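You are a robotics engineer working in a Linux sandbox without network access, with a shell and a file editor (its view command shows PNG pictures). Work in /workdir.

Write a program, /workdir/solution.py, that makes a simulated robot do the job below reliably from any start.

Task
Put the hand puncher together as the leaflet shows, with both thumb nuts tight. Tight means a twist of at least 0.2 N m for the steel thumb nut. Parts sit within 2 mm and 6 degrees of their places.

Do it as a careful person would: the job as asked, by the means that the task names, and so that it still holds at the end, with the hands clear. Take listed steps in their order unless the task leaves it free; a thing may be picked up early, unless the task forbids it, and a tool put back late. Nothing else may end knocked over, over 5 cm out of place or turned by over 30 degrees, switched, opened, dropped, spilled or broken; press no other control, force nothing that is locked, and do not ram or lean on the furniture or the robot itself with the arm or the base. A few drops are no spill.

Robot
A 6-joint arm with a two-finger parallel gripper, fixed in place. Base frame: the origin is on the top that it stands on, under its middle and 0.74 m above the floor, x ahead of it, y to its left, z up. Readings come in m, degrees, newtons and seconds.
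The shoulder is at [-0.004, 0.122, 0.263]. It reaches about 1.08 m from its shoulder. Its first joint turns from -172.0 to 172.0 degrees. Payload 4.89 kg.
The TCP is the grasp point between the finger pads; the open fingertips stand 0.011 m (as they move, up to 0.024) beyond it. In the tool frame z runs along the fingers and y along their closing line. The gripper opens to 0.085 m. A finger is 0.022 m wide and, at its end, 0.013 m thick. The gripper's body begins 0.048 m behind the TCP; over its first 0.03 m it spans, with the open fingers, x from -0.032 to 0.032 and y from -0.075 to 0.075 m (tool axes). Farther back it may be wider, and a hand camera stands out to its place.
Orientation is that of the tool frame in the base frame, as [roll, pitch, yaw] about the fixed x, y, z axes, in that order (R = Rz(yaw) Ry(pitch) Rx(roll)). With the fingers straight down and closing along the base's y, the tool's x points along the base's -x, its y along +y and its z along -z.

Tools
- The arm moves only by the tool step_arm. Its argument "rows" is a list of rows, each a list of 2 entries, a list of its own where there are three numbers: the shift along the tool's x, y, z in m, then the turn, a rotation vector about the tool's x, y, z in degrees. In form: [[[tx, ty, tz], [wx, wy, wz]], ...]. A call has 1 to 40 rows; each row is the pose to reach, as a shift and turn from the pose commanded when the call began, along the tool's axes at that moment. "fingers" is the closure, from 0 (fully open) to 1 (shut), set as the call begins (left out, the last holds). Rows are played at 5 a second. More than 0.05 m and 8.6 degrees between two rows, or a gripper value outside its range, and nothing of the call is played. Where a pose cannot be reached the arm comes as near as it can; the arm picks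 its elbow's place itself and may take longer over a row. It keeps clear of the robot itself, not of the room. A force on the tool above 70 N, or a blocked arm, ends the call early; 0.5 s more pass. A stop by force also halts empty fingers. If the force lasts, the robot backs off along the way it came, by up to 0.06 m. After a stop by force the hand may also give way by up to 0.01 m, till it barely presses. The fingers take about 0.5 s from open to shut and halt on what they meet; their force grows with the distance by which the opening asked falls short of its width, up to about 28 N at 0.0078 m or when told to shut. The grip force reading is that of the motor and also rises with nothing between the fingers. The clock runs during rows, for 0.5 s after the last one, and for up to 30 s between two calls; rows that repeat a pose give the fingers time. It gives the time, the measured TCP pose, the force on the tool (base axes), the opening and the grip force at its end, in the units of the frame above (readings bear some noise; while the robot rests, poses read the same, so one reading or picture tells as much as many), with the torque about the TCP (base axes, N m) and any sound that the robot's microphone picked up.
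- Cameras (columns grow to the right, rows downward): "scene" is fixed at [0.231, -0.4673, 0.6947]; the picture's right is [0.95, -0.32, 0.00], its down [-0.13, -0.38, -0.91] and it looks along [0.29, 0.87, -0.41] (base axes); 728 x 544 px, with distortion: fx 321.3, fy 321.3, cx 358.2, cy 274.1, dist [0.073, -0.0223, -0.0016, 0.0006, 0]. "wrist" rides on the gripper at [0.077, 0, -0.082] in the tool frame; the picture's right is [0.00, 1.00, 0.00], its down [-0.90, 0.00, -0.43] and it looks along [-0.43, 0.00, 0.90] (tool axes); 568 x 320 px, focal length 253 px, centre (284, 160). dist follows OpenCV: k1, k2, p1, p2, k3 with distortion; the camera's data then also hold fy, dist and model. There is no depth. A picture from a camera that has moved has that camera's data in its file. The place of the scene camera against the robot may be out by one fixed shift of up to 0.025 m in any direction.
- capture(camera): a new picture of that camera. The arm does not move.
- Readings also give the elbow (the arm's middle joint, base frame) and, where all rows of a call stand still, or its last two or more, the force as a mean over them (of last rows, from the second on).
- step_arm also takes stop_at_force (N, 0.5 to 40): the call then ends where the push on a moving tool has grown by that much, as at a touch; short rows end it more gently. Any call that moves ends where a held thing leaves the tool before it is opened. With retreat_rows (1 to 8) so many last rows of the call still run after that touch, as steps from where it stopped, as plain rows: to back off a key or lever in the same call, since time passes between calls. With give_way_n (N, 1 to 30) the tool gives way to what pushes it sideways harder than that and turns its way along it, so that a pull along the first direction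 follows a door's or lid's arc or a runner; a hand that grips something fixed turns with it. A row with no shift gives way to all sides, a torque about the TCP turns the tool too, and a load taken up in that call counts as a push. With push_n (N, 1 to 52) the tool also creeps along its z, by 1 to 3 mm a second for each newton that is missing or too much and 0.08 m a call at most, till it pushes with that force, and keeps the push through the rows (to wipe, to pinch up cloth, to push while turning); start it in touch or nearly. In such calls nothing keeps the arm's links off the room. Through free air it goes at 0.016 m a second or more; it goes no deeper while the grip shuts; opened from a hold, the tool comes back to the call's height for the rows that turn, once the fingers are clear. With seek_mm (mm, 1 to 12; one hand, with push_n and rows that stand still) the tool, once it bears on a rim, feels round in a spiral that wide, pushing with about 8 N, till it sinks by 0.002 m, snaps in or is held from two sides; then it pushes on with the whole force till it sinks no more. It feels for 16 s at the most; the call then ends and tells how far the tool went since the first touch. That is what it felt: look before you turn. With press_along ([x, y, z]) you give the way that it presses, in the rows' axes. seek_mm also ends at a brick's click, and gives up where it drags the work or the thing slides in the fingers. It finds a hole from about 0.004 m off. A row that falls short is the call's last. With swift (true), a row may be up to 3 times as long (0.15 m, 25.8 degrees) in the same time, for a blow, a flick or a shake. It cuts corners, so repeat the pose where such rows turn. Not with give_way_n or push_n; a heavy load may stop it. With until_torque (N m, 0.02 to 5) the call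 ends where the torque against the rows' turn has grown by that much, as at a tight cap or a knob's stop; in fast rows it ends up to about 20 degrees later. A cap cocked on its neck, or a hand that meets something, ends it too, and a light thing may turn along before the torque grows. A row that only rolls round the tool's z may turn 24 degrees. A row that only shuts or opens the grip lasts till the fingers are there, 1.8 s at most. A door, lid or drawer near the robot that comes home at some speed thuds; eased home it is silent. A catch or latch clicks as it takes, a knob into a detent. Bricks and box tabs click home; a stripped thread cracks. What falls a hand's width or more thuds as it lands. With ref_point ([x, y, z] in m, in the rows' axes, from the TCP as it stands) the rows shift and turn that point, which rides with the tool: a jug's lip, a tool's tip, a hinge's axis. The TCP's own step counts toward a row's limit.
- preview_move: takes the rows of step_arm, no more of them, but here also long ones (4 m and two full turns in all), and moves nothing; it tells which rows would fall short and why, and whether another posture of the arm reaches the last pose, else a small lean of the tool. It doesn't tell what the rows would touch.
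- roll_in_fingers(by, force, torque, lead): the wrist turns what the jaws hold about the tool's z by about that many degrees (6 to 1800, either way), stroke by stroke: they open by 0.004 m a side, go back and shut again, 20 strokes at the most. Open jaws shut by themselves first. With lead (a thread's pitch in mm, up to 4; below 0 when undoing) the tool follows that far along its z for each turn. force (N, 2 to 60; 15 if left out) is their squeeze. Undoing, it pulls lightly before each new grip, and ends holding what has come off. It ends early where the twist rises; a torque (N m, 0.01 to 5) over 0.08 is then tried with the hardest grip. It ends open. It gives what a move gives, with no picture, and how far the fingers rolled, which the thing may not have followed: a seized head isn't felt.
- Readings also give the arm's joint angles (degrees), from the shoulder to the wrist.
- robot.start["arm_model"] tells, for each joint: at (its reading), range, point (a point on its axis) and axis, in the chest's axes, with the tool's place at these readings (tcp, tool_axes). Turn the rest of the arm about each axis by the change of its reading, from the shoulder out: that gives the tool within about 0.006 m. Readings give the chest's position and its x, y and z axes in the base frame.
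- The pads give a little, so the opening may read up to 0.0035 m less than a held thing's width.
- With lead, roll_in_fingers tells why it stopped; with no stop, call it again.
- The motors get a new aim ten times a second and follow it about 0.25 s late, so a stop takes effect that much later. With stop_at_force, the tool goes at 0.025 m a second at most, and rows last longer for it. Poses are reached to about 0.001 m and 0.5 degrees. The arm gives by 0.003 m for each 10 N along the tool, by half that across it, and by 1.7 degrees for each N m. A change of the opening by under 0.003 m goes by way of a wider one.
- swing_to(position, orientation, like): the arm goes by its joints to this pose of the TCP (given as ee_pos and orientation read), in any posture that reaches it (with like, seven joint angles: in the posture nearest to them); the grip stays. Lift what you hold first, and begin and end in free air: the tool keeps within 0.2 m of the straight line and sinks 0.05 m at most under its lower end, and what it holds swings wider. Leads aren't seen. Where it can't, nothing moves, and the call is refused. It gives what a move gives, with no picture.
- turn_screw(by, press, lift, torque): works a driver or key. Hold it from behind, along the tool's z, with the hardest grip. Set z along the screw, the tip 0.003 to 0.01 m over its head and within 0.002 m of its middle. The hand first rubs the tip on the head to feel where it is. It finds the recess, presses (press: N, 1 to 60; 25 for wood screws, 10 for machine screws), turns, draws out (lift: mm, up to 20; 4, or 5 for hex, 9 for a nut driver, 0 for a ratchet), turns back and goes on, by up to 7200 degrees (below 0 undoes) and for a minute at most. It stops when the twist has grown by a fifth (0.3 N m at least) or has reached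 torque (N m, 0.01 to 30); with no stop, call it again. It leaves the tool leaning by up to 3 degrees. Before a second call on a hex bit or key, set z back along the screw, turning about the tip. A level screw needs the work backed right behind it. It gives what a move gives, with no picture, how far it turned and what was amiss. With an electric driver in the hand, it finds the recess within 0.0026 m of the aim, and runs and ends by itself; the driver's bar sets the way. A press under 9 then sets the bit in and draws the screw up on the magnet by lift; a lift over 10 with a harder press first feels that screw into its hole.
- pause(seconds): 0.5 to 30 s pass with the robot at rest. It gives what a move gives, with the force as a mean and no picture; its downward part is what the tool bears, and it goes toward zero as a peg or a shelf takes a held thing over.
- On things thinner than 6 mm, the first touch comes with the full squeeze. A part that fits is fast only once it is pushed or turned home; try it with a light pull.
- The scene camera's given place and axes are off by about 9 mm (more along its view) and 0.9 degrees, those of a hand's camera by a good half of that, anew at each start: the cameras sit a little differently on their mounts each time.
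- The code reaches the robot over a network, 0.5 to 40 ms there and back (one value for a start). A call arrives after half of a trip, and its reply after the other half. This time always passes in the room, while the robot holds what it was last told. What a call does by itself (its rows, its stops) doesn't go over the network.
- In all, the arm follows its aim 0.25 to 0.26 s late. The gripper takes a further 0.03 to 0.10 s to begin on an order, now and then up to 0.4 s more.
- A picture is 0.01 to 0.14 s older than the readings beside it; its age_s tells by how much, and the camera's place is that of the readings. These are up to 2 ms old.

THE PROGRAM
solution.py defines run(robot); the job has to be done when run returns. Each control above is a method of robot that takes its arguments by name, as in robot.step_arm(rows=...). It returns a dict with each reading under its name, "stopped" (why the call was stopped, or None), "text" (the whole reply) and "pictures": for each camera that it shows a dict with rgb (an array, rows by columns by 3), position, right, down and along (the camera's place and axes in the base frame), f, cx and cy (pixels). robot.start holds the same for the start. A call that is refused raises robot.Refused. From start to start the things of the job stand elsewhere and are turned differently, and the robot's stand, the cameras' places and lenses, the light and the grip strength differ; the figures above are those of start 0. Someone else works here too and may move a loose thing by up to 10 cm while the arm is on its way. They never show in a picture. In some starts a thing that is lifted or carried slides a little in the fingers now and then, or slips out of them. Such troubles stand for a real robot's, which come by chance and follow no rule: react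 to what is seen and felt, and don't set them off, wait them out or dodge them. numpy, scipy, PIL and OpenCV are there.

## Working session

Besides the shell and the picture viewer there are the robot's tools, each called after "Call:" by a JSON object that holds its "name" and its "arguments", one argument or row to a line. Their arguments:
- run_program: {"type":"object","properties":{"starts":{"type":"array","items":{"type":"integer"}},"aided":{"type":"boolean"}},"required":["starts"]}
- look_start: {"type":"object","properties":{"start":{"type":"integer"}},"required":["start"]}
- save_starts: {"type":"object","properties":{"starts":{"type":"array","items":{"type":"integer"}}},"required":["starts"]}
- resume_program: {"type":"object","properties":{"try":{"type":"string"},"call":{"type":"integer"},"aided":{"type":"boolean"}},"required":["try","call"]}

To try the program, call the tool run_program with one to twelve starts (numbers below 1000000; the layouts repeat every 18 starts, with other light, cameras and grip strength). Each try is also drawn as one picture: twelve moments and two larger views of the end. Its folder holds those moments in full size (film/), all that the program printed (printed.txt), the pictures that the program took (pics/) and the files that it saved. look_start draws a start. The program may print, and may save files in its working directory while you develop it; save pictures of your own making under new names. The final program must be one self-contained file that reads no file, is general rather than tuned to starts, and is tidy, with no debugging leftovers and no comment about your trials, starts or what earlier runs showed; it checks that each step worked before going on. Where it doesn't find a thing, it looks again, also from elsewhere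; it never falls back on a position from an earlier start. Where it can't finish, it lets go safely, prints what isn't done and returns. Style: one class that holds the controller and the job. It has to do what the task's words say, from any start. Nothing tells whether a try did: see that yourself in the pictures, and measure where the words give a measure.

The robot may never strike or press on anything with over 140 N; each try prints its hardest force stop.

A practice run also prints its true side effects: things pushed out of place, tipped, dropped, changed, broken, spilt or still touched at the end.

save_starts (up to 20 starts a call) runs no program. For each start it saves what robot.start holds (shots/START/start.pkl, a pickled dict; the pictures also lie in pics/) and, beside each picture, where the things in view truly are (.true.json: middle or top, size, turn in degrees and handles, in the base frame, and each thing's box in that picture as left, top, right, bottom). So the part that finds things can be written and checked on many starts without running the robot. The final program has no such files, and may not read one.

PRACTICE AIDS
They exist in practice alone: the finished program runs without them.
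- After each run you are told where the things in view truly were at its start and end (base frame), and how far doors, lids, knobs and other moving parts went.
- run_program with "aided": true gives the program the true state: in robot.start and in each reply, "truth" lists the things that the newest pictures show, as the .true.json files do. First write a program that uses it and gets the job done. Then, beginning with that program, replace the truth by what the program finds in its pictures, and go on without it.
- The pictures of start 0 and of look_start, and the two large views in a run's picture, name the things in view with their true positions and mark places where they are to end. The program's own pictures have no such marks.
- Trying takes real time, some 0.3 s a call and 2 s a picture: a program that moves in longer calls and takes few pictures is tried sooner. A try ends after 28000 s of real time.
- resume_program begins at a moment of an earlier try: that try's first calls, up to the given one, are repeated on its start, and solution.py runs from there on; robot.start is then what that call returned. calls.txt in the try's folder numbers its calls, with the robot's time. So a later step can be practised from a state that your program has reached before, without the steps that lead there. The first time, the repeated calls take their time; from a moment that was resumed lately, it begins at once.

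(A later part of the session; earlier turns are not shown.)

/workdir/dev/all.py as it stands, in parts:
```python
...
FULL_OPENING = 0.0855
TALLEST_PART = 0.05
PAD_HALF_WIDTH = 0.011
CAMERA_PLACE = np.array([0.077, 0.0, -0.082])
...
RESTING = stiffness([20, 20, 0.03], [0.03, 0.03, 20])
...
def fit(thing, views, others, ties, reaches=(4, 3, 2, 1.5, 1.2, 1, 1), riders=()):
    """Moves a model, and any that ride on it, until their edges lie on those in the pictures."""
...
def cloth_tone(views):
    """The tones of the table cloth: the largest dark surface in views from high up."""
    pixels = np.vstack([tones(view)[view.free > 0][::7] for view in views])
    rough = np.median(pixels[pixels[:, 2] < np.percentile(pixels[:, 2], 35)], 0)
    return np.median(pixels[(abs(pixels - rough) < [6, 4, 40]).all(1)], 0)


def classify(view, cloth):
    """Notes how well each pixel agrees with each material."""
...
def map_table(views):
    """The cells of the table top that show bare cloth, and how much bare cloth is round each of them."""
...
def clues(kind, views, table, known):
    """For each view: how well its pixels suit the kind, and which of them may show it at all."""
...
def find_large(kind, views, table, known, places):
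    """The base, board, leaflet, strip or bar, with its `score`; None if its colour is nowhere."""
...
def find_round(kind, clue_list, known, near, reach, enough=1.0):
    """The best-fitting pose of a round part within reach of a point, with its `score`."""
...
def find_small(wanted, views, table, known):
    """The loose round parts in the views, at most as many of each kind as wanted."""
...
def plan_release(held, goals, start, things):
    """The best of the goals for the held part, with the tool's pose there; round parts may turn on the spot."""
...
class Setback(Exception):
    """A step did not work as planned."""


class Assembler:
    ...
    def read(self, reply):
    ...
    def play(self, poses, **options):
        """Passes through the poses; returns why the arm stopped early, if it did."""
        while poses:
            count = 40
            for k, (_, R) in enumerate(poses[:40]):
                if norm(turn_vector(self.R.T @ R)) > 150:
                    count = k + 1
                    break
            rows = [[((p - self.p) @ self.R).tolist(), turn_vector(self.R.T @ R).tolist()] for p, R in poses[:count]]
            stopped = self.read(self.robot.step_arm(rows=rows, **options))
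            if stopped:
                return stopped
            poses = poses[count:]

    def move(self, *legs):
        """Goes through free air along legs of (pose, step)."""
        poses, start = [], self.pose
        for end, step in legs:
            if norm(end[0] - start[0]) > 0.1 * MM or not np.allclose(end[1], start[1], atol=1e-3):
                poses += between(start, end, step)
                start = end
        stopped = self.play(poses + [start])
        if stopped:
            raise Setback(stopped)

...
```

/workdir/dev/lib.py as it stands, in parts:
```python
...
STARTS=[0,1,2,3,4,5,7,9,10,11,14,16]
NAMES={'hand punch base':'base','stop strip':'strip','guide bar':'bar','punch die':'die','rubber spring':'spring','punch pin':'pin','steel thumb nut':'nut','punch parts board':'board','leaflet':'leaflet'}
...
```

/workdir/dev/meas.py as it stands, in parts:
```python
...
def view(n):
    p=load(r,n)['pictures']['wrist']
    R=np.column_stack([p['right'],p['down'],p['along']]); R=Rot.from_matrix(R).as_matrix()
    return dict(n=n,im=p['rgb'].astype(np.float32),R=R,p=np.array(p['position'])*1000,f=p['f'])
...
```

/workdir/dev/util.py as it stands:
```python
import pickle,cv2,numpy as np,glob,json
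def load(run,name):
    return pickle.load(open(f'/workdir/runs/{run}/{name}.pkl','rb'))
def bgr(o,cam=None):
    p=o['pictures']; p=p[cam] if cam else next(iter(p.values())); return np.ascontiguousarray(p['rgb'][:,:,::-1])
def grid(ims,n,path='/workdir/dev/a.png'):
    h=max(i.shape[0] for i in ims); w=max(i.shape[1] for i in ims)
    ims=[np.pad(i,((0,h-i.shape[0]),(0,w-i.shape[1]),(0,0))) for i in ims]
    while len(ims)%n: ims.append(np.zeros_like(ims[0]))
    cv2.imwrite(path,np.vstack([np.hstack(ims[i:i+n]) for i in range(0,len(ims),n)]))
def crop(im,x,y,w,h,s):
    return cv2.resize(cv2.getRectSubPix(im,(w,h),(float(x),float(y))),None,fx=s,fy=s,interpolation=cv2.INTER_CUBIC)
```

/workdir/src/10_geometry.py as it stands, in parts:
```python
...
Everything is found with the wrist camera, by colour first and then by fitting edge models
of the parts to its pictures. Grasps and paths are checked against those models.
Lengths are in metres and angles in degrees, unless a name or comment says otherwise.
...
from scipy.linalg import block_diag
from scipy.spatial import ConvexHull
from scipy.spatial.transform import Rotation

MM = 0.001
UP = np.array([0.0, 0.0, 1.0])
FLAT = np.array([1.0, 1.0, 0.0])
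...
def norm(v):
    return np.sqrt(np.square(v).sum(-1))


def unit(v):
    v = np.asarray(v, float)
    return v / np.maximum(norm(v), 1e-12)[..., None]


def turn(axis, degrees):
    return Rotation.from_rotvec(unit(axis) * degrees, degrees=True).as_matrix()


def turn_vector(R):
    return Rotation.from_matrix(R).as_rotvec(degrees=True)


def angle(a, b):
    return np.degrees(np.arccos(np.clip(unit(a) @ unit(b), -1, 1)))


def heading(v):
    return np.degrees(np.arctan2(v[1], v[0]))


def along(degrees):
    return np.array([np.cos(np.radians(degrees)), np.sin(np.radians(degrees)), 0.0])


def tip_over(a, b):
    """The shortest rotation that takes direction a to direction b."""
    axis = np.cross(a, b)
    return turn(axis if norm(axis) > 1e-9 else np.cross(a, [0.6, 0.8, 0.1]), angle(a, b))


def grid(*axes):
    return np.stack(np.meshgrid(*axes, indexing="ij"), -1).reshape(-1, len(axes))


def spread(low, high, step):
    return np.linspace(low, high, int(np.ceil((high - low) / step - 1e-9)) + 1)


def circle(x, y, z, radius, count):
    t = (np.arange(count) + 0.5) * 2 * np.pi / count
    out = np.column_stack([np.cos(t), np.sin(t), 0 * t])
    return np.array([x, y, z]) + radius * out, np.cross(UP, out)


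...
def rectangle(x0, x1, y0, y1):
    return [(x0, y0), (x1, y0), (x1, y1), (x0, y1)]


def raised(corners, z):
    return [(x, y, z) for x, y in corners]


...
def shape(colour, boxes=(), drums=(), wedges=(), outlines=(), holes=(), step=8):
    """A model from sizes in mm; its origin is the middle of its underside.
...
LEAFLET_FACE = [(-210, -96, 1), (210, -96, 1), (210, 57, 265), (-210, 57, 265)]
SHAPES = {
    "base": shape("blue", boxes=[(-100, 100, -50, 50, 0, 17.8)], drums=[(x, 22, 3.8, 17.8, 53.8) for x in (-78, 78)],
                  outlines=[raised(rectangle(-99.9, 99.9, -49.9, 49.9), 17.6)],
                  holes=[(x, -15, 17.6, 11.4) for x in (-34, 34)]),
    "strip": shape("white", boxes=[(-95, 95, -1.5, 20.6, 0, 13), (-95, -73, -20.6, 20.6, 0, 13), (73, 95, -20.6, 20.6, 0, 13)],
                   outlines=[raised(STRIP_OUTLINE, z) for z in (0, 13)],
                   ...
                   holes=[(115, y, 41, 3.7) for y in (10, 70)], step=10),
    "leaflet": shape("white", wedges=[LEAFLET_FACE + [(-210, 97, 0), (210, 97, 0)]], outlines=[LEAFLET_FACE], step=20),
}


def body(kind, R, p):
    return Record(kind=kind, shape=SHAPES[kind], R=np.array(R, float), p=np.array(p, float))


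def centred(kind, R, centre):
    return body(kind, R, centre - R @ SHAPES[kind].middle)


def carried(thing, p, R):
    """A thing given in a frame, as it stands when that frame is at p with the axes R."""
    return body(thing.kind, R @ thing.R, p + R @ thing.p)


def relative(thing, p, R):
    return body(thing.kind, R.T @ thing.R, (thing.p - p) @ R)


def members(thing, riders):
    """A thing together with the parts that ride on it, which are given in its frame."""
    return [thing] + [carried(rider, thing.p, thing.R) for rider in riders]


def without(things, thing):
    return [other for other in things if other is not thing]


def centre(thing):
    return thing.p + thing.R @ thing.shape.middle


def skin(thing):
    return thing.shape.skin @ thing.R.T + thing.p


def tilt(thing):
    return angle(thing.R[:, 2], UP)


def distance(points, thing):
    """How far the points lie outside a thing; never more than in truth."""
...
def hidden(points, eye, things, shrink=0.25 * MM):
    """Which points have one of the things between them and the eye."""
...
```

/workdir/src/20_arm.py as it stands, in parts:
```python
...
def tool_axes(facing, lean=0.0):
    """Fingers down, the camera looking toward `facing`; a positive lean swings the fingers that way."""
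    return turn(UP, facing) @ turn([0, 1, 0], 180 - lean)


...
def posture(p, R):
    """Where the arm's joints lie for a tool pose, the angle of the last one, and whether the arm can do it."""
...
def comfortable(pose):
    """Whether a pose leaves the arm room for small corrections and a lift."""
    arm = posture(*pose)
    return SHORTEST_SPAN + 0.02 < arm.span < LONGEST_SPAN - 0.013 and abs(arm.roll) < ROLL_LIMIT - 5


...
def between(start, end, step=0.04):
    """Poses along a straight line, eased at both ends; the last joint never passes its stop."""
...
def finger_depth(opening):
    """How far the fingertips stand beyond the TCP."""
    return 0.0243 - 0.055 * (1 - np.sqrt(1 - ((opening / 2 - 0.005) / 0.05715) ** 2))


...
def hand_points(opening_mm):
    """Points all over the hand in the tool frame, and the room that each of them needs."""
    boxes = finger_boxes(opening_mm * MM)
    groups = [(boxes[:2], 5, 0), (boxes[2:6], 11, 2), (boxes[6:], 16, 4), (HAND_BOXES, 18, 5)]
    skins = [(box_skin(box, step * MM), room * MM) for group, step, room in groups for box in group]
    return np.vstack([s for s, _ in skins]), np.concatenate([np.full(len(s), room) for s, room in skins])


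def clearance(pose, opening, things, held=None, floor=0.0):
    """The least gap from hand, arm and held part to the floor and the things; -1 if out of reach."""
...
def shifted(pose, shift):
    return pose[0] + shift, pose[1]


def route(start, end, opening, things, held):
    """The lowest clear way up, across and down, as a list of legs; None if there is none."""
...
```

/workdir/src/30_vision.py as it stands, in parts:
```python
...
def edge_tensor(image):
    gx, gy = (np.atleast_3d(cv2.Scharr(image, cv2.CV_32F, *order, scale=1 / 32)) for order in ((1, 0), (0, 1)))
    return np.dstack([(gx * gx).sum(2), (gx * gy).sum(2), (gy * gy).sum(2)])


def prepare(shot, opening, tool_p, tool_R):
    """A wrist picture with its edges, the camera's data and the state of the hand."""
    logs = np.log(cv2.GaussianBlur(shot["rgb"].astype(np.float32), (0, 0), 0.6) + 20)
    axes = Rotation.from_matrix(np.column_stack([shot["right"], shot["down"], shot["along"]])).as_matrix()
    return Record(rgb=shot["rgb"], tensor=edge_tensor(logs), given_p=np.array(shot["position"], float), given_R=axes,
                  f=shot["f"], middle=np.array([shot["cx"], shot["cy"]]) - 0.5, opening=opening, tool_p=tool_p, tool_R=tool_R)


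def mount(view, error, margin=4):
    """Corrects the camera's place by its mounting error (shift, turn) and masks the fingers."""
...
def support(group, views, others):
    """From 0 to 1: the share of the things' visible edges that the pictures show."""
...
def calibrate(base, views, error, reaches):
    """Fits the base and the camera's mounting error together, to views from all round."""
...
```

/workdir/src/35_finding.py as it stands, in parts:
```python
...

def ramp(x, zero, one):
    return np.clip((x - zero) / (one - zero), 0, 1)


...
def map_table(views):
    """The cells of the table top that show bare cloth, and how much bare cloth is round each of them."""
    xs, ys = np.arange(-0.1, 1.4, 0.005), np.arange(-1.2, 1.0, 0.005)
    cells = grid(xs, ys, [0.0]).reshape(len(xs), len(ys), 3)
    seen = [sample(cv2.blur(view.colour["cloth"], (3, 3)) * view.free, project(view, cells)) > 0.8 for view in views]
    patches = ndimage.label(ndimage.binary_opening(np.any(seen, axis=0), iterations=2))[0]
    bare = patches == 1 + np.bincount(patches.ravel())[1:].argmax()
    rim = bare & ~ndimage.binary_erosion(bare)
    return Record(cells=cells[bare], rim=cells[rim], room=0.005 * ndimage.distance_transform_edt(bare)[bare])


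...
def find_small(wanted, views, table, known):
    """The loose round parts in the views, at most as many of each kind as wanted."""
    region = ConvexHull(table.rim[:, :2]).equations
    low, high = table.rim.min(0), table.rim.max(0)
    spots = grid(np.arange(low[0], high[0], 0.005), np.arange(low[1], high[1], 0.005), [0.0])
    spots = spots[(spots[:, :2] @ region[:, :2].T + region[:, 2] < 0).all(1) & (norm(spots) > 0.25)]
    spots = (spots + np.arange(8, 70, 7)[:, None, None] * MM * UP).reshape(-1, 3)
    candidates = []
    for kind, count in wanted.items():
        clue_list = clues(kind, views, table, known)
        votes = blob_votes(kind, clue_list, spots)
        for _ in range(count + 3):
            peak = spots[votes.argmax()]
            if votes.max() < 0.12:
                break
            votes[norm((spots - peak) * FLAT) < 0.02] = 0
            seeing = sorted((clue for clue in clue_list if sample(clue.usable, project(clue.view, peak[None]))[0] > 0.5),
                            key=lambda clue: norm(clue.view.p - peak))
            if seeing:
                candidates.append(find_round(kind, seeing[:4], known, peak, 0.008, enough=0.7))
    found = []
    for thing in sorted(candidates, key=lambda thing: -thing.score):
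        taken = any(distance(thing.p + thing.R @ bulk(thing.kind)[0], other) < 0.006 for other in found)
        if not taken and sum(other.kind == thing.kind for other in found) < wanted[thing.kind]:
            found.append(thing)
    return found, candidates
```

```bash
cd /workdir/dev; cat > t10.py <<'E'
from lib import *
for s in STARTS:
    T={}
    for f in sorted(glob.glob(f'/workdir/runs/007_start{s}/*.pkl')):
        for t in pickle.load(open(f,'rb')).get('truth',[]):
            if t['name'] not in NAMES or t['name'] in('leaflet','punch parts board','hand punch base'): T[t['name']]=t
    L=T['leaflet']; R=turn(UP,L['yaw'])
    print(s,' | '.join('%s %s'%(n[:14],np.round(((np.array(t['centre'])-L['centre'])@R)[:2],2)) + (' %s'%t['size'] if s==0 else '') for n,t in T.items() if n!='leaflet'),'origin',np.round((-np.array(L['centre'])@R)[:2],2),L['yaw'])
E
python3 t10.py; grep -i -A30 "truly\|side eff" ../runs/008_start4/printed.txt | head -30
```

```text
0 hand punch bas [ 0.47 -0.26] [0.2, 0.1, 0.054] | large printing [0.63 0.09] [0.294, 0.495, 0.001] | punch parts bo [ 0.03 -0.3 ] [0.3, 0.21, 0.041] | plate cleaner  [0.35 0.19] [0.083, 0.082, 0.237] origin [ 0.91 -0.15] 177.0
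1 hand punch bas [ 0.26 -0.41] | punch parts bo [-0.08 -0.33] | plate cleaner  [0.31 0.11] | plate cleaner  [0.31 0.11] | plate cleaner  [0.3  0.14] origin [ 0.75 -0.41] -174.0
2 hand punch bas [ 0.29 -0.38] | punch parts bo [-0.08 -0.3 ] origin [ 0.83 -0.18] 141.0
3 hand punch bas [ 0.48 -0.28] | large printing [0.59 0.11] | punch parts bo [ 0.04 -0.35] | plate cleaner  [0.3  0.18] | plate cleaner  [0.3  0.18] | plate cleaner  [0.29 0.2 ] origin [ 0.92 -0.2 ] 171.0
4 hand punch bas [ 0.29 -0.38] | punch parts bo [-0.05 -0.35] | plate cleaner  [0.31 0.1 ] | plate cleaner  [0.31 0.13] | plate cleaner  [0.31 0.1 ] | large printing [ 0.58 -0.03] origin [ 0.79 -0.4 ] -177.0
5 hand punch bas [ 0.22 -0.38] | punch parts bo [-0.06 -0.36] | plate cleaner  [0.3  0.12] | plate cleaner  [0.29 0.15] | plate cleaner  [0.3  0.12] origin [ 0.77 -0.38] -177.0
7 hand punch bas [ 0.36 -0.35] | punch parts bo [-0.06 -0.33] | plate cleaner  [0.26 0.19] | plate cleaner  [0.26 0.19] | plate cleaner  [0.25 0.22] origin [ 0.84 -0.25] 177.0
9 hand punch bas [ 0.38 -0.32] | punch parts bo [-0.03 -0.3 ] | plate cleaner  [0.28 0.2 ] | plate cleaner  [0.28 0.2 ] | plate cleaner  [0.27 0.23] origin [ 0.85 -0.03] 131.0
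10 hand punch bas [ 0.41 -0.35] | large printing [0.58 0.01] | punch parts bo [-0.02 -0.37] origin [ 0.85 -0.35] 136.0
11 hand punch bas [ 0.31 -0.33] | punch parts bo [-0.09 -0.29] | large printing [0.56 0.01] | plate cleaner  [0.29 0.15] | plate cleaner  [0.29 0.15] origin [ 0.8  -0.27] 141.0
14 hand punch bas [ 0.22 -0.32] | punch parts bo [-0.12 -0.29] | plate cleaner  [0.24 0.18] | plate cleaner  [0.24 0.18] | plate cleaner  [0.23 0.21] | large printing [0.51 0.06] origin [ 0.77 -0.21] -178.0
16 hand punch bas [ 0.4  -0.28] | punch parts bo [ 0.02 -0.34] | plate cleaner  [0.28 0.21] | plate cleaner  [0.28 0.21] origin [0.91 0.1 ] 125.0
```

```bash
cd /workdir; python3 - <<'E'
def sub(path, old, new):
    s=open(path).read(); assert s.count(old)==1,(path,old,s.count(old)); open(path,'w').write(s.replace(old,new))
g='src/10_geometry.py'
sub(g,'''outlines=[LEAFLET_FACE], step=20),
''','''outlines=[LEAFLET_FACE], step=20),
    "clutter": shape(None, boxes=[(190, 450, 30, 350, 0, 250)], outlines=[raised(rectangle(190, 450, 30, 350), 0)], step=80),
''')
sub(g,"from scipy.spatial import ConvexHull\n","from scipy.spatial import ConvexHull, KDTree\n")
sub(g,'''def along(degrees):''','''def wrap(degrees):
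    return (degrees + 180) % 360 - 180


def along(degrees):''')
f='src/35_finding.py'
sub(f,'''    """The cells of the table top that show bare cloth, and how much bare cloth is round each of them."""''','''    """The cells of the table top that show bare cloth, and those along its rim."""''')
sub(f,'''    return Record(cells=cells[bare], rim=cells[rim], room=0.005 * ndimage.distance_transform_edt(bare)[bare])''','''    return Record(cells=cells[bare], rim=cells[rim], to_rim=KDTree(cells[rim]).query)''')
sub(f,'''        if not taken and sum(other.kind == thing.kind for other in found) < wanted[thing.kind]:
            found.append(thing)
    return found, candidates''','''        if thing.score > CONVINCING and not taken and sum(other.kind == thing.kind for other in found) < wanted[thing.kind]:
            found.append(thing)
    return found''')
sub(f,'''def ramp(x''','''CONVINCING = 0.4


def ramp(x''')
E
cat > src/40_planning.py <<'E'


# ---------------------------------------------------------------- grasps and viewpoints

def slot(kind, x, y, z, depth):
    """A part's place in the base's frame, and how far it travels down into it (mm)."""
    place = body(kind, np.eye(3), np.array([x, y, z]) * MM)
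    place.depth = depth * MM
    return place


def grip(width, y, z0, z1, lowest, steepest, offsets=(0,)):
    """Where the pads take a part (mm): on a line from z0 to z1, shifted along x by one of the offsets.

    To fit the part, their tips stay above `lowest` and the tool within `steepest` degrees of its axis.
    """
    line = np.linspace([0, y, z0], [0, y, z1], 12)
    return Record(width=width * MM, line=line * MM, lowest=lowest * MM, steepest=steepest, offsets=np.array(offsets) * MM)


SLOTS = ([slot("die", x, -15, 11.4, 6.5) for x in (-34, 34)]
         + [slot("strip", 0, 12.5, 18, 36), slot("bar", 0, 3.6, 31, 23)]
         + [slot("nut", x, 22, 45, 9) for x in (-78, 78)]
         + [slot("spring", x, -15, 42, 3) for x in (-34, 34)]
         + [slot("pin", x, -15, 31.8, 30.2) for x in (-34, 34)])
GRIPS = {"die": grip(22, 0, 1, 16, 8, 16), "spring": grip(19, 0, 1, 19, 6, 16), "nut": grip(26.8, 0, 1, 14, 2.5, 1),
         "pin": grip(27.5, 0, 32, 44, 28, 56), "bar": grip(58.2, 0, 1, 13, 2.5, 16, (0, -8, 8)),
         "strip": grip(22, 9.55, 1, 12, 2.5, 16, (0, -15, 15, -30, 30))}
APPROACH = 0.045
RELEASE_GAP = 0.008
UPRIGHT, LYING = (0, 180), (90, -90)


def flipped(part):
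    return centred(part.kind, part.R @ turn([0, 1, 0], 180), centre(part))


def from_above(closings):
    """Tool orientations that close along the given directions, as far as these are about level."""
    for y, toward in closings:
        for slant in range(0, 360, 5):
            z = turn(y, slant) @ toward
            if abs(y[2]) < 0.4 and z[2] < -0.48:
                yield np.column_stack([np.cross(y, z), y, z])


def grasp_options(part, steepest):
    """Ways to take a part with the tool at most `steepest` degrees off its axis, each with a cost."""
    spec, axis = GRIPS[part.kind], part.R[:, 2]
    level = unit(np.cross(UP, axis)) if tilt(part) % 179 > 1 else part.R[:, 0]
    across = [turn(axis, a) @ level for a in range(0, 360, 15)] if part.shape.round else [part.R[:, 1], -part.R[:, 1]]
    for variant in [part, flipped(part)][:1 + (part.kind != "pin" and tilt(part) > 70)]:
        for R in from_above((y, -axis) for y in across):
            slant = angle(R[:, 2], -variant.R[:, 2])
            for offset in spec.offsets if slant <= steepest else ():
                yield Record(part=variant, R=R, width=spec.width, line=(spec.line + [offset, 0, 0]) @ variant.R.T + variant.p,
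                             cost=0.025 * slant + 0.008 * angle(R[:, 2], -UP) + 3 * abs(R[2, 1])
                             + 0.6 * abs(offset) / max(spec.offsets.max(), MM))
    if part.shape.round and steepest > 90:
        for R in from_above([(axis, level), (-axis, level)]):
            yield Record(part=part, R=R, width=part.shape.size[2], cost=5 + 0.008 * angle(R[:, 2], -UP),
                         line=centre(part) + np.linspace(-6, 6, 12)[:, None] * MM * R[:, 2])


def pad_place(grasp, lowest, floor):
    """The fingertips' place that covers most of the grip line and stays high enough, and the share covered."""
    part, R = grasp.part, grasp.R
    shifts = grid(np.arange(-8, 9), [0], np.arange(-4, 14, 0.5)) * MM
    tips = grasp.line.mean(0) + shifts @ R.T
    high = (((tips - part.p) @ part.R[:, 2] - PAD_HALF_WIDTH * abs(R[:, 0] @ part.R[:, 2]) >= lowest - 1e-6)
            & (tips[:, 2] - PAD_HALF_WIDTH * abs(R[2, 0]) >= floor))
    local = (grasp.line - tips[:, None]) @ R
    inside = np.minimum(PAD_HALF_WIDTH - 1.5 * MM - abs(local[..., 0]), -local[..., 2])
    cover = high * np.clip(inside / (4 * MM) + 0.5, 0, 1).mean(1)
    best = np.argmax(cover - abs(shifts) @ [12, 0, 3])
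    return tips[best], cover[best]


def gripped(part, pose, width):
    """A part in the tool frame, once the pads have centred it and squared it up."""
    held, y = relative(part, *pose), np.array([0.0, 1.0, 0.0])
    middle = GRIPS[part.kind].line.mean(0)
    if not part.shape.round:
        square = tip_over(held.R[:, 1], y * np.sign(held.R[1, 1]))
    elif abs(held.R[1, 2]) > 0.7:
        square, middle = tip_over(held.R[:, 2], y * np.sign(held.R[1, 2])), part.shape.middle
    else:
        square = tip_over(held.R[:, 2], held.R[:, 2] * (1 - y))
    R = square @ held.R
    held = body(part.kind, R, (held.p + held.R @ middle) * (1 - y) - R @ middle)
    held.width = width
    return held


def holding(held, goal):
    """The tool pose that puts the held part on the goal."""
    R = goal.R @ held.R.T
    return goal.p - R @ held.p, R


def tightness(pose, opening, things):
    """A cost for coming close to things beside the hand."""
    return 200 * max(0, 0.007 - clearance(shifted(pose, 0.006 * UP), opening, things))


def roll_cost(start, end):
    return 0.002 * abs(posture(*end).roll - posture(*start).roll)


def cheapest(options, surcharge):
    """The option with the least cost plus surcharge; a surcharge of None rules an option out."""
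    best, least = None, np.inf
    for option in sorted(options, key=lambda o: o.cost):
        if option.cost >= least:
            break
        extra = surcharge(option)
        if extra is not None and option.cost + extra < least:
            best, least = option, option.cost + extra
    if best:
        best.cost = least
    return best


def plan_insertion(held, start, goal, things):
    """The tool's pose with the held part on its goal; round parts may turn on the spot."""
    opening = held.width + RELEASE_GAP
    poses = [holding(held, body(goal.kind, turn(UP, yaw) @ goal.R, goal.p))
             for yaw in (range(0, 360, 20) if held.shape.round else [0])]

    def surcharge(option):
        if min(clearance(shifted(option.pose, rise * UP), opening, things) for rise in (0, 0.05)) > 0.3 * MM:
            return tightness(option.pose, opening, things)
    return cheapest([Record(pose=pose, cost=roll_cost(start, pose)) for pose in poses if comfortable(pose)], surcharge)


def free_spots(table, near, things):
    """Places on bare cloth, the best first: roomy ones, well within reach and close to a point."""
    cells = table.cells[(norm(table.cells) > 0.4) & (norm(table.cells) < 0.85)]
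    room = np.min([table.to_rim(cells)[0]] + [distance(cells + 0.012 * UP, thing) for thing in things], axis=0)
    costs = norm(cells - near) + 5 * np.maximum(0.09 - room, 0) + 10 * (room < 0.035)
    spots = []
    while len(spots) < 8 and costs.min() < 10:
        spots.append(cells[costs.argmin()])
        costs[norm(cells - spots[-1]) < 0.06] = np.inf
    return spots


def plan_set_down(held, start, slopes, spots, table, things):
    """A tool pose that puts the held part on one of the spots, its axis at about one of the slopes."""
    pitch = np.degrees(np.arctan2(held.R[0, 2], held.R[2, 2]))
    by_its_ends = abs(held.R[1, 2]) > 0.7
    if by_its_ends and slopes != LYING:
        return None
    options = []
    for slope, slack in product(slopes, (0, -8, 8, -16, 16) if held.shape.round else (0,)):
        lean = slack if by_its_ends else wrap(180 + pitch - slope - slack)
        if abs(lean) < 60 and (slope != 180 or held.kind != "pin"):
            for way, (rank, spot) in product(range(0, 360, 30), enumerate(spots)):
                R = tool_axes(way, lean)
                part = carried(held, np.zeros(3), R)
                pose = spot - centre(part) * FLAT - skin(part)[:, 2].min() * UP, R
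                options.append(Record(pose=pose, cost=0.1 * rank + 0.04 * abs(slack) + roll_cost(start, pose)))
        if options and clearance(options[-1].pose, held.width + RELEASE_GAP, []) > -1:
            continue

    def surcharge(option):
        part = carried(held, *option.pose)
        if not comfortable(option.pose) or clearance(option.pose, held.width + RELEASE_GAP, []) < 0.3 * MM:
            return None
        if table.to_rim(skin(part) * FLAT)[0].min() < 0.01:
            return None
        poses = [(shifted(option.pose, 0.015 * UP), held)]
        if slopes == LYING:
            poses.append(((centre(part) + 0.02 * UP, tool_axes(heading(part.R[:, 2]), -50)), None))
        if all(comfortable(pose) and clearance(pose, held.width + 0.014, things, load) > 0.008 for pose, load in poses):
            return 0
    return cheapest(options, surcharge)


def plan_grasp(part, start, steepest, lowest, plan_release, things):
    """The best grasp that can be reached, and for which `plan_release` finds a way to let go."""
    floor = skin(part)[:, 2].min() + 1.5 * MM
    upright = body(part.kind, np.eye(3), np.zeros(3))
    best_cover = pad_place(Record(part=upright, R=tool_axes(0), line=GRIPS[part.kind].line), lowest, 1.5 * MM)[1]

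    def surcharge(grasp):
        for rise in np.array([0, 2, 5, 9, 14]) * MM:
            tips, cover = pad_place(grasp, lowest, floor + rise)
            pose = grasp.pose = tips - finger_depth(grasp.width) * grasp.R[:, 2], grasp.R
            if cover < 0.33 or not comfortable(pose):
                return None
            steps = [shifted(pose, -back * grasp.R[:, 2]) for back in np.linspace(0, APPROACH, 4)]
            for gap, price in ((0.014, 0), (0.008, 0.4)) if clearance(pose, grasp.width, things) > 0.5 * MM else ():
                grasp.opening = grasp.width + gap
                if all(clearance(step, grasp.opening, things + [grasp.part]) > 0.5 * MM for step in steps):
                    release = plan_release(gripped(grasp.part, pose, grasp.width), pose)
                    return release and (price + 3 * max(0, best_cover - cover) + roll_cost(start, pose)
                                        + tightness(pose, grasp.opening, things) + 0.5 * release.cost)
    return cheapest(grasp_options(part, steepest), surcharge)


def plan_view(target, reach, start, things, earlier=(), facing=None):
    """A tool pose from which the camera sees the target, from another side than in the earlier views."""
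    rays = [unit([-0.3, side, 1]) for side in (0, -0.45, 0.45)] + [unit([-0.8, 0, 1])]
    facings = [facing] if facing is not None else heading(-start[1][:, 0] * FLAT) + np.arange(0, 360, 30)
    options = []
    for way, lean, ray, longer in product(facings, (0, -15, 15, -30, 30, -45), rays, (1, 1.25, 1.6)):
        R = tool_axes(way, lean)
        eye = target - R @ ray * reach * longer
        pose = eye - R @ CAMERA_PLACE, R
        alike = sum(max(0, 42 - angle(eye - target, view.p - target)) for view in earlier)
        cost = (0.004 * norm(turn_vector(start[1].T @ R)) + 0.004 * abs(lean) + norm(pose[0] - start[0]) + 0.4 * abs(ray[1])
                + 2 * (longer - 1) + 0.04 * alike + 0.03 * max(0, angle(eye - target, UP) - 30))
        options.append(Record(pose=pose, eye=eye, cost=cost))
    ring = circle(*target, 0.012, 8)[0]
    blockers = [thing for thing in things if distance(target, thing) > 0.004]

    def surcharge(option):
        if comfortable(option.pose) and clearance(option.pose, FULL_OPENING, things, floor=TALLEST_PART) > 0.014:
            return roll_cost(start, option.pose) + 3 * hidden(ring, option.eye, blockers).mean()
    return cheapest(options, surcharge)
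E
python3 - <<'E'
p='/workdir/src/40_planning.py'; s=open(p).read()
s=s.replace('''        if options and clearance(options[-1].pose, held.width + RELEASE_GAP, []) > -1:
            continue
''','')
open(p,'w').write(s)
E
```

```text
(no output)
```

```bash
cd /workdir; python3 - <<'E'
p='src/40_planning.py'; s=open(p).read()
i=s.index('def plan_set_down('); j=s.index('def plan_grasp(')
s=s[:i]+'''def plan_set_down(held, start, slopes, spots, table, things):
    """A tool pose that puts the held part on one of the spots, its axis at about one of the slopes."""
    pitch = np.degrees(np.arctan2(held.R[0, 2], held.R[2, 2]))
    by_its_ends = abs(held.R[1, 2]) > 0.7
    points, room = hand_points(round((held.width + RELEASE_GAP) / MM))
    options = []
    for slope, slack in product(slopes, (0, -8, 8, -16, 16) if held.shape.round else (0,)):
        lean = slack if by_its_ends else wrap(180 + pitch - slope - slack)
        R = tool_axes(0, lean)
        part = carried(held, np.zeros(3), R)
        foot = centre(part) * FLAT + skin(part)[:, 2].min() * UP
        if abs(lean) < 60 and (points @ R[2] - room).min() > foot[2] + 0.3 * MM and (slopes == LYING or not by_its_ends):
            options += [Record(R=R, foot=foot, way=way, spot=spot, cost=0.1 * rank + 0.04 * abs(slack))
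                        for rank, spot in enumerate(spots) for way in range(0, 360, 30)]

    def surcharge(option):
        spin = turn(UP, option.way)
        option.pose = option.spot - spin @ option.foot, spin @ option.R
        part = carried(held, *option.pose)
        poses = [(shifted(option.pose, 0.015 * UP), held)]
        if slopes == LYING:
            poses.append(((centre(part) + 0.02 * UP, tool_axes(heading(part.R[:, 2]), -50)), None))
        if (all(comfortable(pose) for pose, _ in poses) and table.to_rim(skin(part) * FLAT)[0].min() > 0.01
                and all(clearance(pose, held.width + 0.014, things, load) > 0.008 for pose, load in poses)):
            return 0.25 * roll_cost(start, option.pose)
    return cheapest(options, surcharge)


'''+s[j:]
s=s.replace('''UPRIGHT, LYING = (0, 180), (90, -90)
''','''UPRIGHT, EITHER_END, LYING = (0,), (0, 180), (90, -90)
STANCES = {"die": (EITHER_END, LYING), "nut": (EITHER_END, LYING), "spring": (EITHER_END, LYING),
           "pin": (LYING, UPRIGHT), "strip": (EITHER_END,), "bar": (UPRIGHT,)}
''')
open(p,'w').write(s)
E
cat > src/50_job.py <<'E'


# ---------------------------------------------------------------- the robot and its job

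HIGH = 0.4
THREAD_PITCH_MM = 1.25
TIGHT_TORQUE = 0.3
MOST_SETBACKS = 12
ANYWHERE = grid(np.arange(0.0, 1.25, 0.01), np.arange(-1.1, 0.9, 0.01), [0.0])


class Setback(Exception):
    """A step did not work as planned."""


class Assembler:
    def __init__(self, robot):
        self.robot = robot
        self.read(robot.start)
        self.mount_error = np.zeros(6)
        self.calibrated = False
        self.cloth = self.table = self.base = self.held = None
        self.scenery, self.loose = [], []
        self.fitted, self.tight = [], []

    # ---- moving

    def read(self, reply):
        self.p = np.array(reply["ee_pos"])
        self.R = Rotation.from_euler("xyz", reply["orientation"], degrees=True).as_matrix()
        self.pose = self.p, self.R
        self.opening = reply["opening"]
        return reply["stopped"]

    def call(self, control, **arguments):
        """Runs one of the robot's controls; returns why it stopped early, if it did."""
        try:
            stopped = self.read(getattr(self.robot, control)(**arguments))
        except self.robot.Refused as refusal:
            raise Setback(f"{control} was refused: {refusal}") from refusal
        if self.held and self.opening < self.held.width / 2:
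            kind, self.held = self.held.kind, None
            raise Setback(f"the {kind} is no longer in the fingers")
        return stopped

    def play(self, poses, **options):
        while poses:
            turned = [norm(turn_vector(self.R.T @ R)) > 150 for _, R in poses[:39]] + [True]
            count = turned.index(True) + 1
            rows = [[((p - self.p) @ self.R).tolist(), turn_vector(self.R.T @ R).tolist()] for p, R in poses[:count]]
            stopped = self.call("step_arm", rows=rows, **options)
            if stopped:
                return stopped
            poses = poses[count:]

    def move(self, *legs):
        """Goes through free air along legs of (pose, step)."""
        poses, start = [], self.pose
        for end, step in legs:
            if norm(end[0] - start[0]) > 0.1 * MM or not np.allclose(end[1], start[1], atol=1e-3):
                poses += between(start, end, step)
                start = end
        stopped = self.play(poses + [start])
        if stopped:
            raise Setback(stopped)

    def travel(self, pose):
        legs = route(self.pose, pose, self.opening, self.things(), self.held)
        if not legs:
            raise Setback("there is no clear way for the arm")
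        self.move(*legs)

    def settle(self, pose):
        for _ in range(2):
            if norm(pose[0] - self.p) > 0.4 * MM or norm(turn_vector(self.R.T @ pose[1])) > 0.3:
                self.move((pose, 0.003))

    def feel(self, target, force, step):
        """Shifts the tool toward a point until it meets something; returns how far it is from the point."""
        shares = spread(0, 1, step / max(norm(target - self.p), step))[1:]
        self.play([shifted(self.pose, t * (target - self.p)) for t in shares], stop_at_force=force)
        return norm(target - self.p)

    def set_fingers(self, opening):
        self.play([self.pose] * 2, fingers=float(np.clip(1 - opening / FULL_OPENING, 0, 1)))

    def release(self):
        """Opens a little and leaves upward."""
        width, self.held = self.opening, None
        self.set_fingers(width + RELEASE_GAP + 1.5 * MM)
        self.rise(0.045)

    def rise(self, height):
        self.move((shifted(self.pose, height * UP), 0.01))

    # ---- looking

    def assembly(self):
        return members(self.base, self.fitted) if self.base else []

    def things(self):
        return self.scenery + self.loose + self.assembly()

    def look(self):
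        view = prepare(self.robot.capture(camera="wrist")["pictures"]["wrist"], self.opening, *self.pose)
        mount(view, self.mount_error, 4 if self.calibrated else 12)
        if self.cloth is None:
            self.cloth = cloth_tone([view])
        classify(view, self.cloth)
        return view

    def look_down(self, way, radius):
        self.travel((radius * along(way) + HIGH * UP, tool_axes(way)))
        return self.look()

    def look_at(self, target, reach, earlier=(), facing=None):
        """A view of the target, or none if the arm cannot get there."""
        place = plan_view(target, reach, self.pose, self.things(), earlier, facing)
        if not place:
            return []
        self.travel(place.pose)
        return [self.look()]

    def look_round(self, target, reach, count):
        """Views of the target from different sides."""
        if self.opening < FULL_OPENING - 0.005:
            self.set_fingers(FULL_OPENING)
        views = []
        for _ in range(count):
            views += self.look_at(target, reach, views)
        if not views:
            raise Setback("there is no place to look from")
        return views

    # ---- finding things

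    def take_stock(self, attempt):
        """Finds out anew where everything is and which parts are in place."""
        self.set_fingers(FULL_OPENING)
        views = self.overview()
        if self.calibrated:
            self.review(self.fitted + self.to_fit()[:1])
        else:
            self.calibrate_camera(views)
        self.survey(views, attempt)

    def overview(self):
        """Finds the base, the board and the leaflet from high up."""
        views = []
        for way in (heading(self.base.p) if self.base else -15, 20, -50, 60, -90):
            views.append(self.look_down(way, 0.42))
            if self.find_base(views):
                break
        else:
            raise Setback("the base is nowhere to be seen")
        views += [self.look_down(heading(self.base.p), radius) for radius in (0.6, 0.82)]
        self.cloth = cloth_tone(views[-3:-1])
        for view in views:
            classify(view, self.cloth)
        self.find_scenery(views)
        return views

    def find_base(self, views):
        found = find_large("base", views, None, [], ANYWHERE)
        guesses = [centred("base", found.R @ turn(UP, yaw), centre(found)) for yaw in (0, 180)] if found else []
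        bases = [fit(guess, views, [], RESTING, riders=self.fitted) for guess in guesses + self.assembly()[:1]]
        scores = [support(members(base, self.fitted), views, []) for base in bases]
        if bases and max(scores) > CONVINCING:
            self.base = bases[np.argmax(scores)]
            return True

    def find_scenery(self, views):
        """The leaflet and the board; whatever stands behind and beside the leaflet is kept clear of as a whole."""
        self.scenery = []
        for kind in ("leaflet", "board"):
            thing = find_large(kind, views, None, self.scenery + self.assembly(), ANYWHERE)
            if not thing or thing.score < 0.3:
                raise Setback(f"the {kind} is nowhere to be seen")
            self.scenery.append(thing)
        self.scenery.append(body("clutter", self.scenery[0].R, self.scenery[0].p))

    def calibrate_camera(self, far_views):
        """Finds how the camera sits on its mount, from views all round the bare base."""
        views = []
        for way, reach in ((-135, 0.16), (-45, 0.2), (45, 0.16), (135, 0.2)):
            views += self.look_at(self.base.p + 0.018 * UP, reach, facing=heading(self.base.p) + way)
        blue = [Record(**{**vars(view), "tensor": edge_tensor(cv2.GaussianBlur(view.colour["blue"], (0, 0), 1.5))})
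                for view in views]
        rough, error = calibrate(self.base, blue, self.mount_error, (24, 18, 12, 8, 6))
        results = []
        for yaw in (0, 180):
            base, fine = calibrate(centred("base", rough.R @ turn(UP, yaw), centre(rough)), views, error, (6, 4, 3, 2, 1.5))
            results.append((support([base], views, []), base, fine))
        score, base, error = max(results, key=lambda result: result[0])
        if len(views) < 3 or score < 0.65:
            raise Setback("the views of the base do not agree")
        self.base, self.mount_error = calibrate(base, views + far_views, error, (3, 2, 1.5, 1.2, 1, 1, 1))
        self.calibrated = True
        for view in far_views:
            mount(view, self.mount_error)

    def survey(self, far_views, attempt):
        """Sweeps along the table and finds the loose parts; sweeps again, to a side, while some are missing."""
        wanted = Counter(slot.kind for slot in self.to_fit())
        way = unit((self.scenery[1].p - self.base.p) * FLAT)
        length = norm(self.scenery[1].p - self.base.p)
        views = []
        for side in np.roll([0, 0.1, -0.1], attempt % 3 if attempt > 1 else 0):
            for step in spread(-0.1, length + 0.2, 0.13):
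                target = self.base.p + step * way + side * np.cross(UP, way)
                views += self.look_at(target, 0.28, facing=heading(way))
            self.table = map_table(far_views + views)
            self.find_scenery(far_views + views)
            known = self.scenery + self.assembly()
            large = []
            for kind in ("strip", "bar"):
                part = wanted[kind] and find_large(kind, views + far_views[-1:], self.table, known + large, ANYWHERE)
                if part and part.score > CONVINCING:
                    large.append(part)
            small = {kind: count for kind, count in wanted.items() if SHAPES[kind].round}
            self.loose = large + find_small(small, views, self.table, known + large)
            if len(self.loose) == len(self.to_fit()):
                return

    def inspect(self, part):
        """Looks closely at a loose part and returns it as it truly lies, with the views of it."""
        views = self.look_round(centre(part), *((0.15, 2) if part.shape.round else (0.2, 3)))
        others = without(self.things(), part)
        if part.shape.round:
            found = find_round(part.kind, clues(part.kind, views, self.table, others), others, centre(part), 0.015)
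        else:
            found = find_large(part.kind, views, self.table, others, ANYWHERE[norm(ANYWHERE - part.p * FLAT) < 0.03])
        if not found or found.score < CONVINCING:
            raise Setback(f"the {part.kind} is not where it was")
        found.views = views
        self.loose = without(self.loose, part) + [found]
        return found

    def locate_base(self, views, riders):
        others = self.scenery + self.loose + ([carried(self.held, *self.pose)] if self.held else [])
        base = fit(self.base, views, others, RESTING, riders=riders)
        if support(members(base, riders), views, others) < CONVINCING:
            raise Setback("the base is not where it was")
        self.base = base

    def review(self, expected):
        """Checks from two sides which of the expected parts are in place; returns how far off each one is."""
        before, self.fitted = self.fitted, expected
        views = self.look_round(centre(self.assembly()[-1]), 0.17, 2)
        self.locate_base(views, before)
        errors = {}
        for slot, part in zip(expected, self.assembly()[1:]):
            covered = any(distance(slot.p * FLAT + other.p[2] * UP + 0.005 * UP, other) < 0 for other in expected
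                          if other.p[2] > slot.p[2] or other.kind == "pin" and slot.kind == "spring")
            if covered:
                continue
            errors[id(slot)] = self.seating(slot, part, views)
        self.fitted = [slot for slot in expected if errors.get(id(slot), 0) is not None]
        return errors

    # ---- handling parts

    def plan_way_down(self, held, start, slopes):
        things = self.things()
        spots = free_spots(self.table, self.base.p + 0.2 * unit(self.scenery[1].p - self.base.p), things)
        return plan_set_down(held, start, slopes, spots, self.table, things)
E
```

```text
(no output)
```

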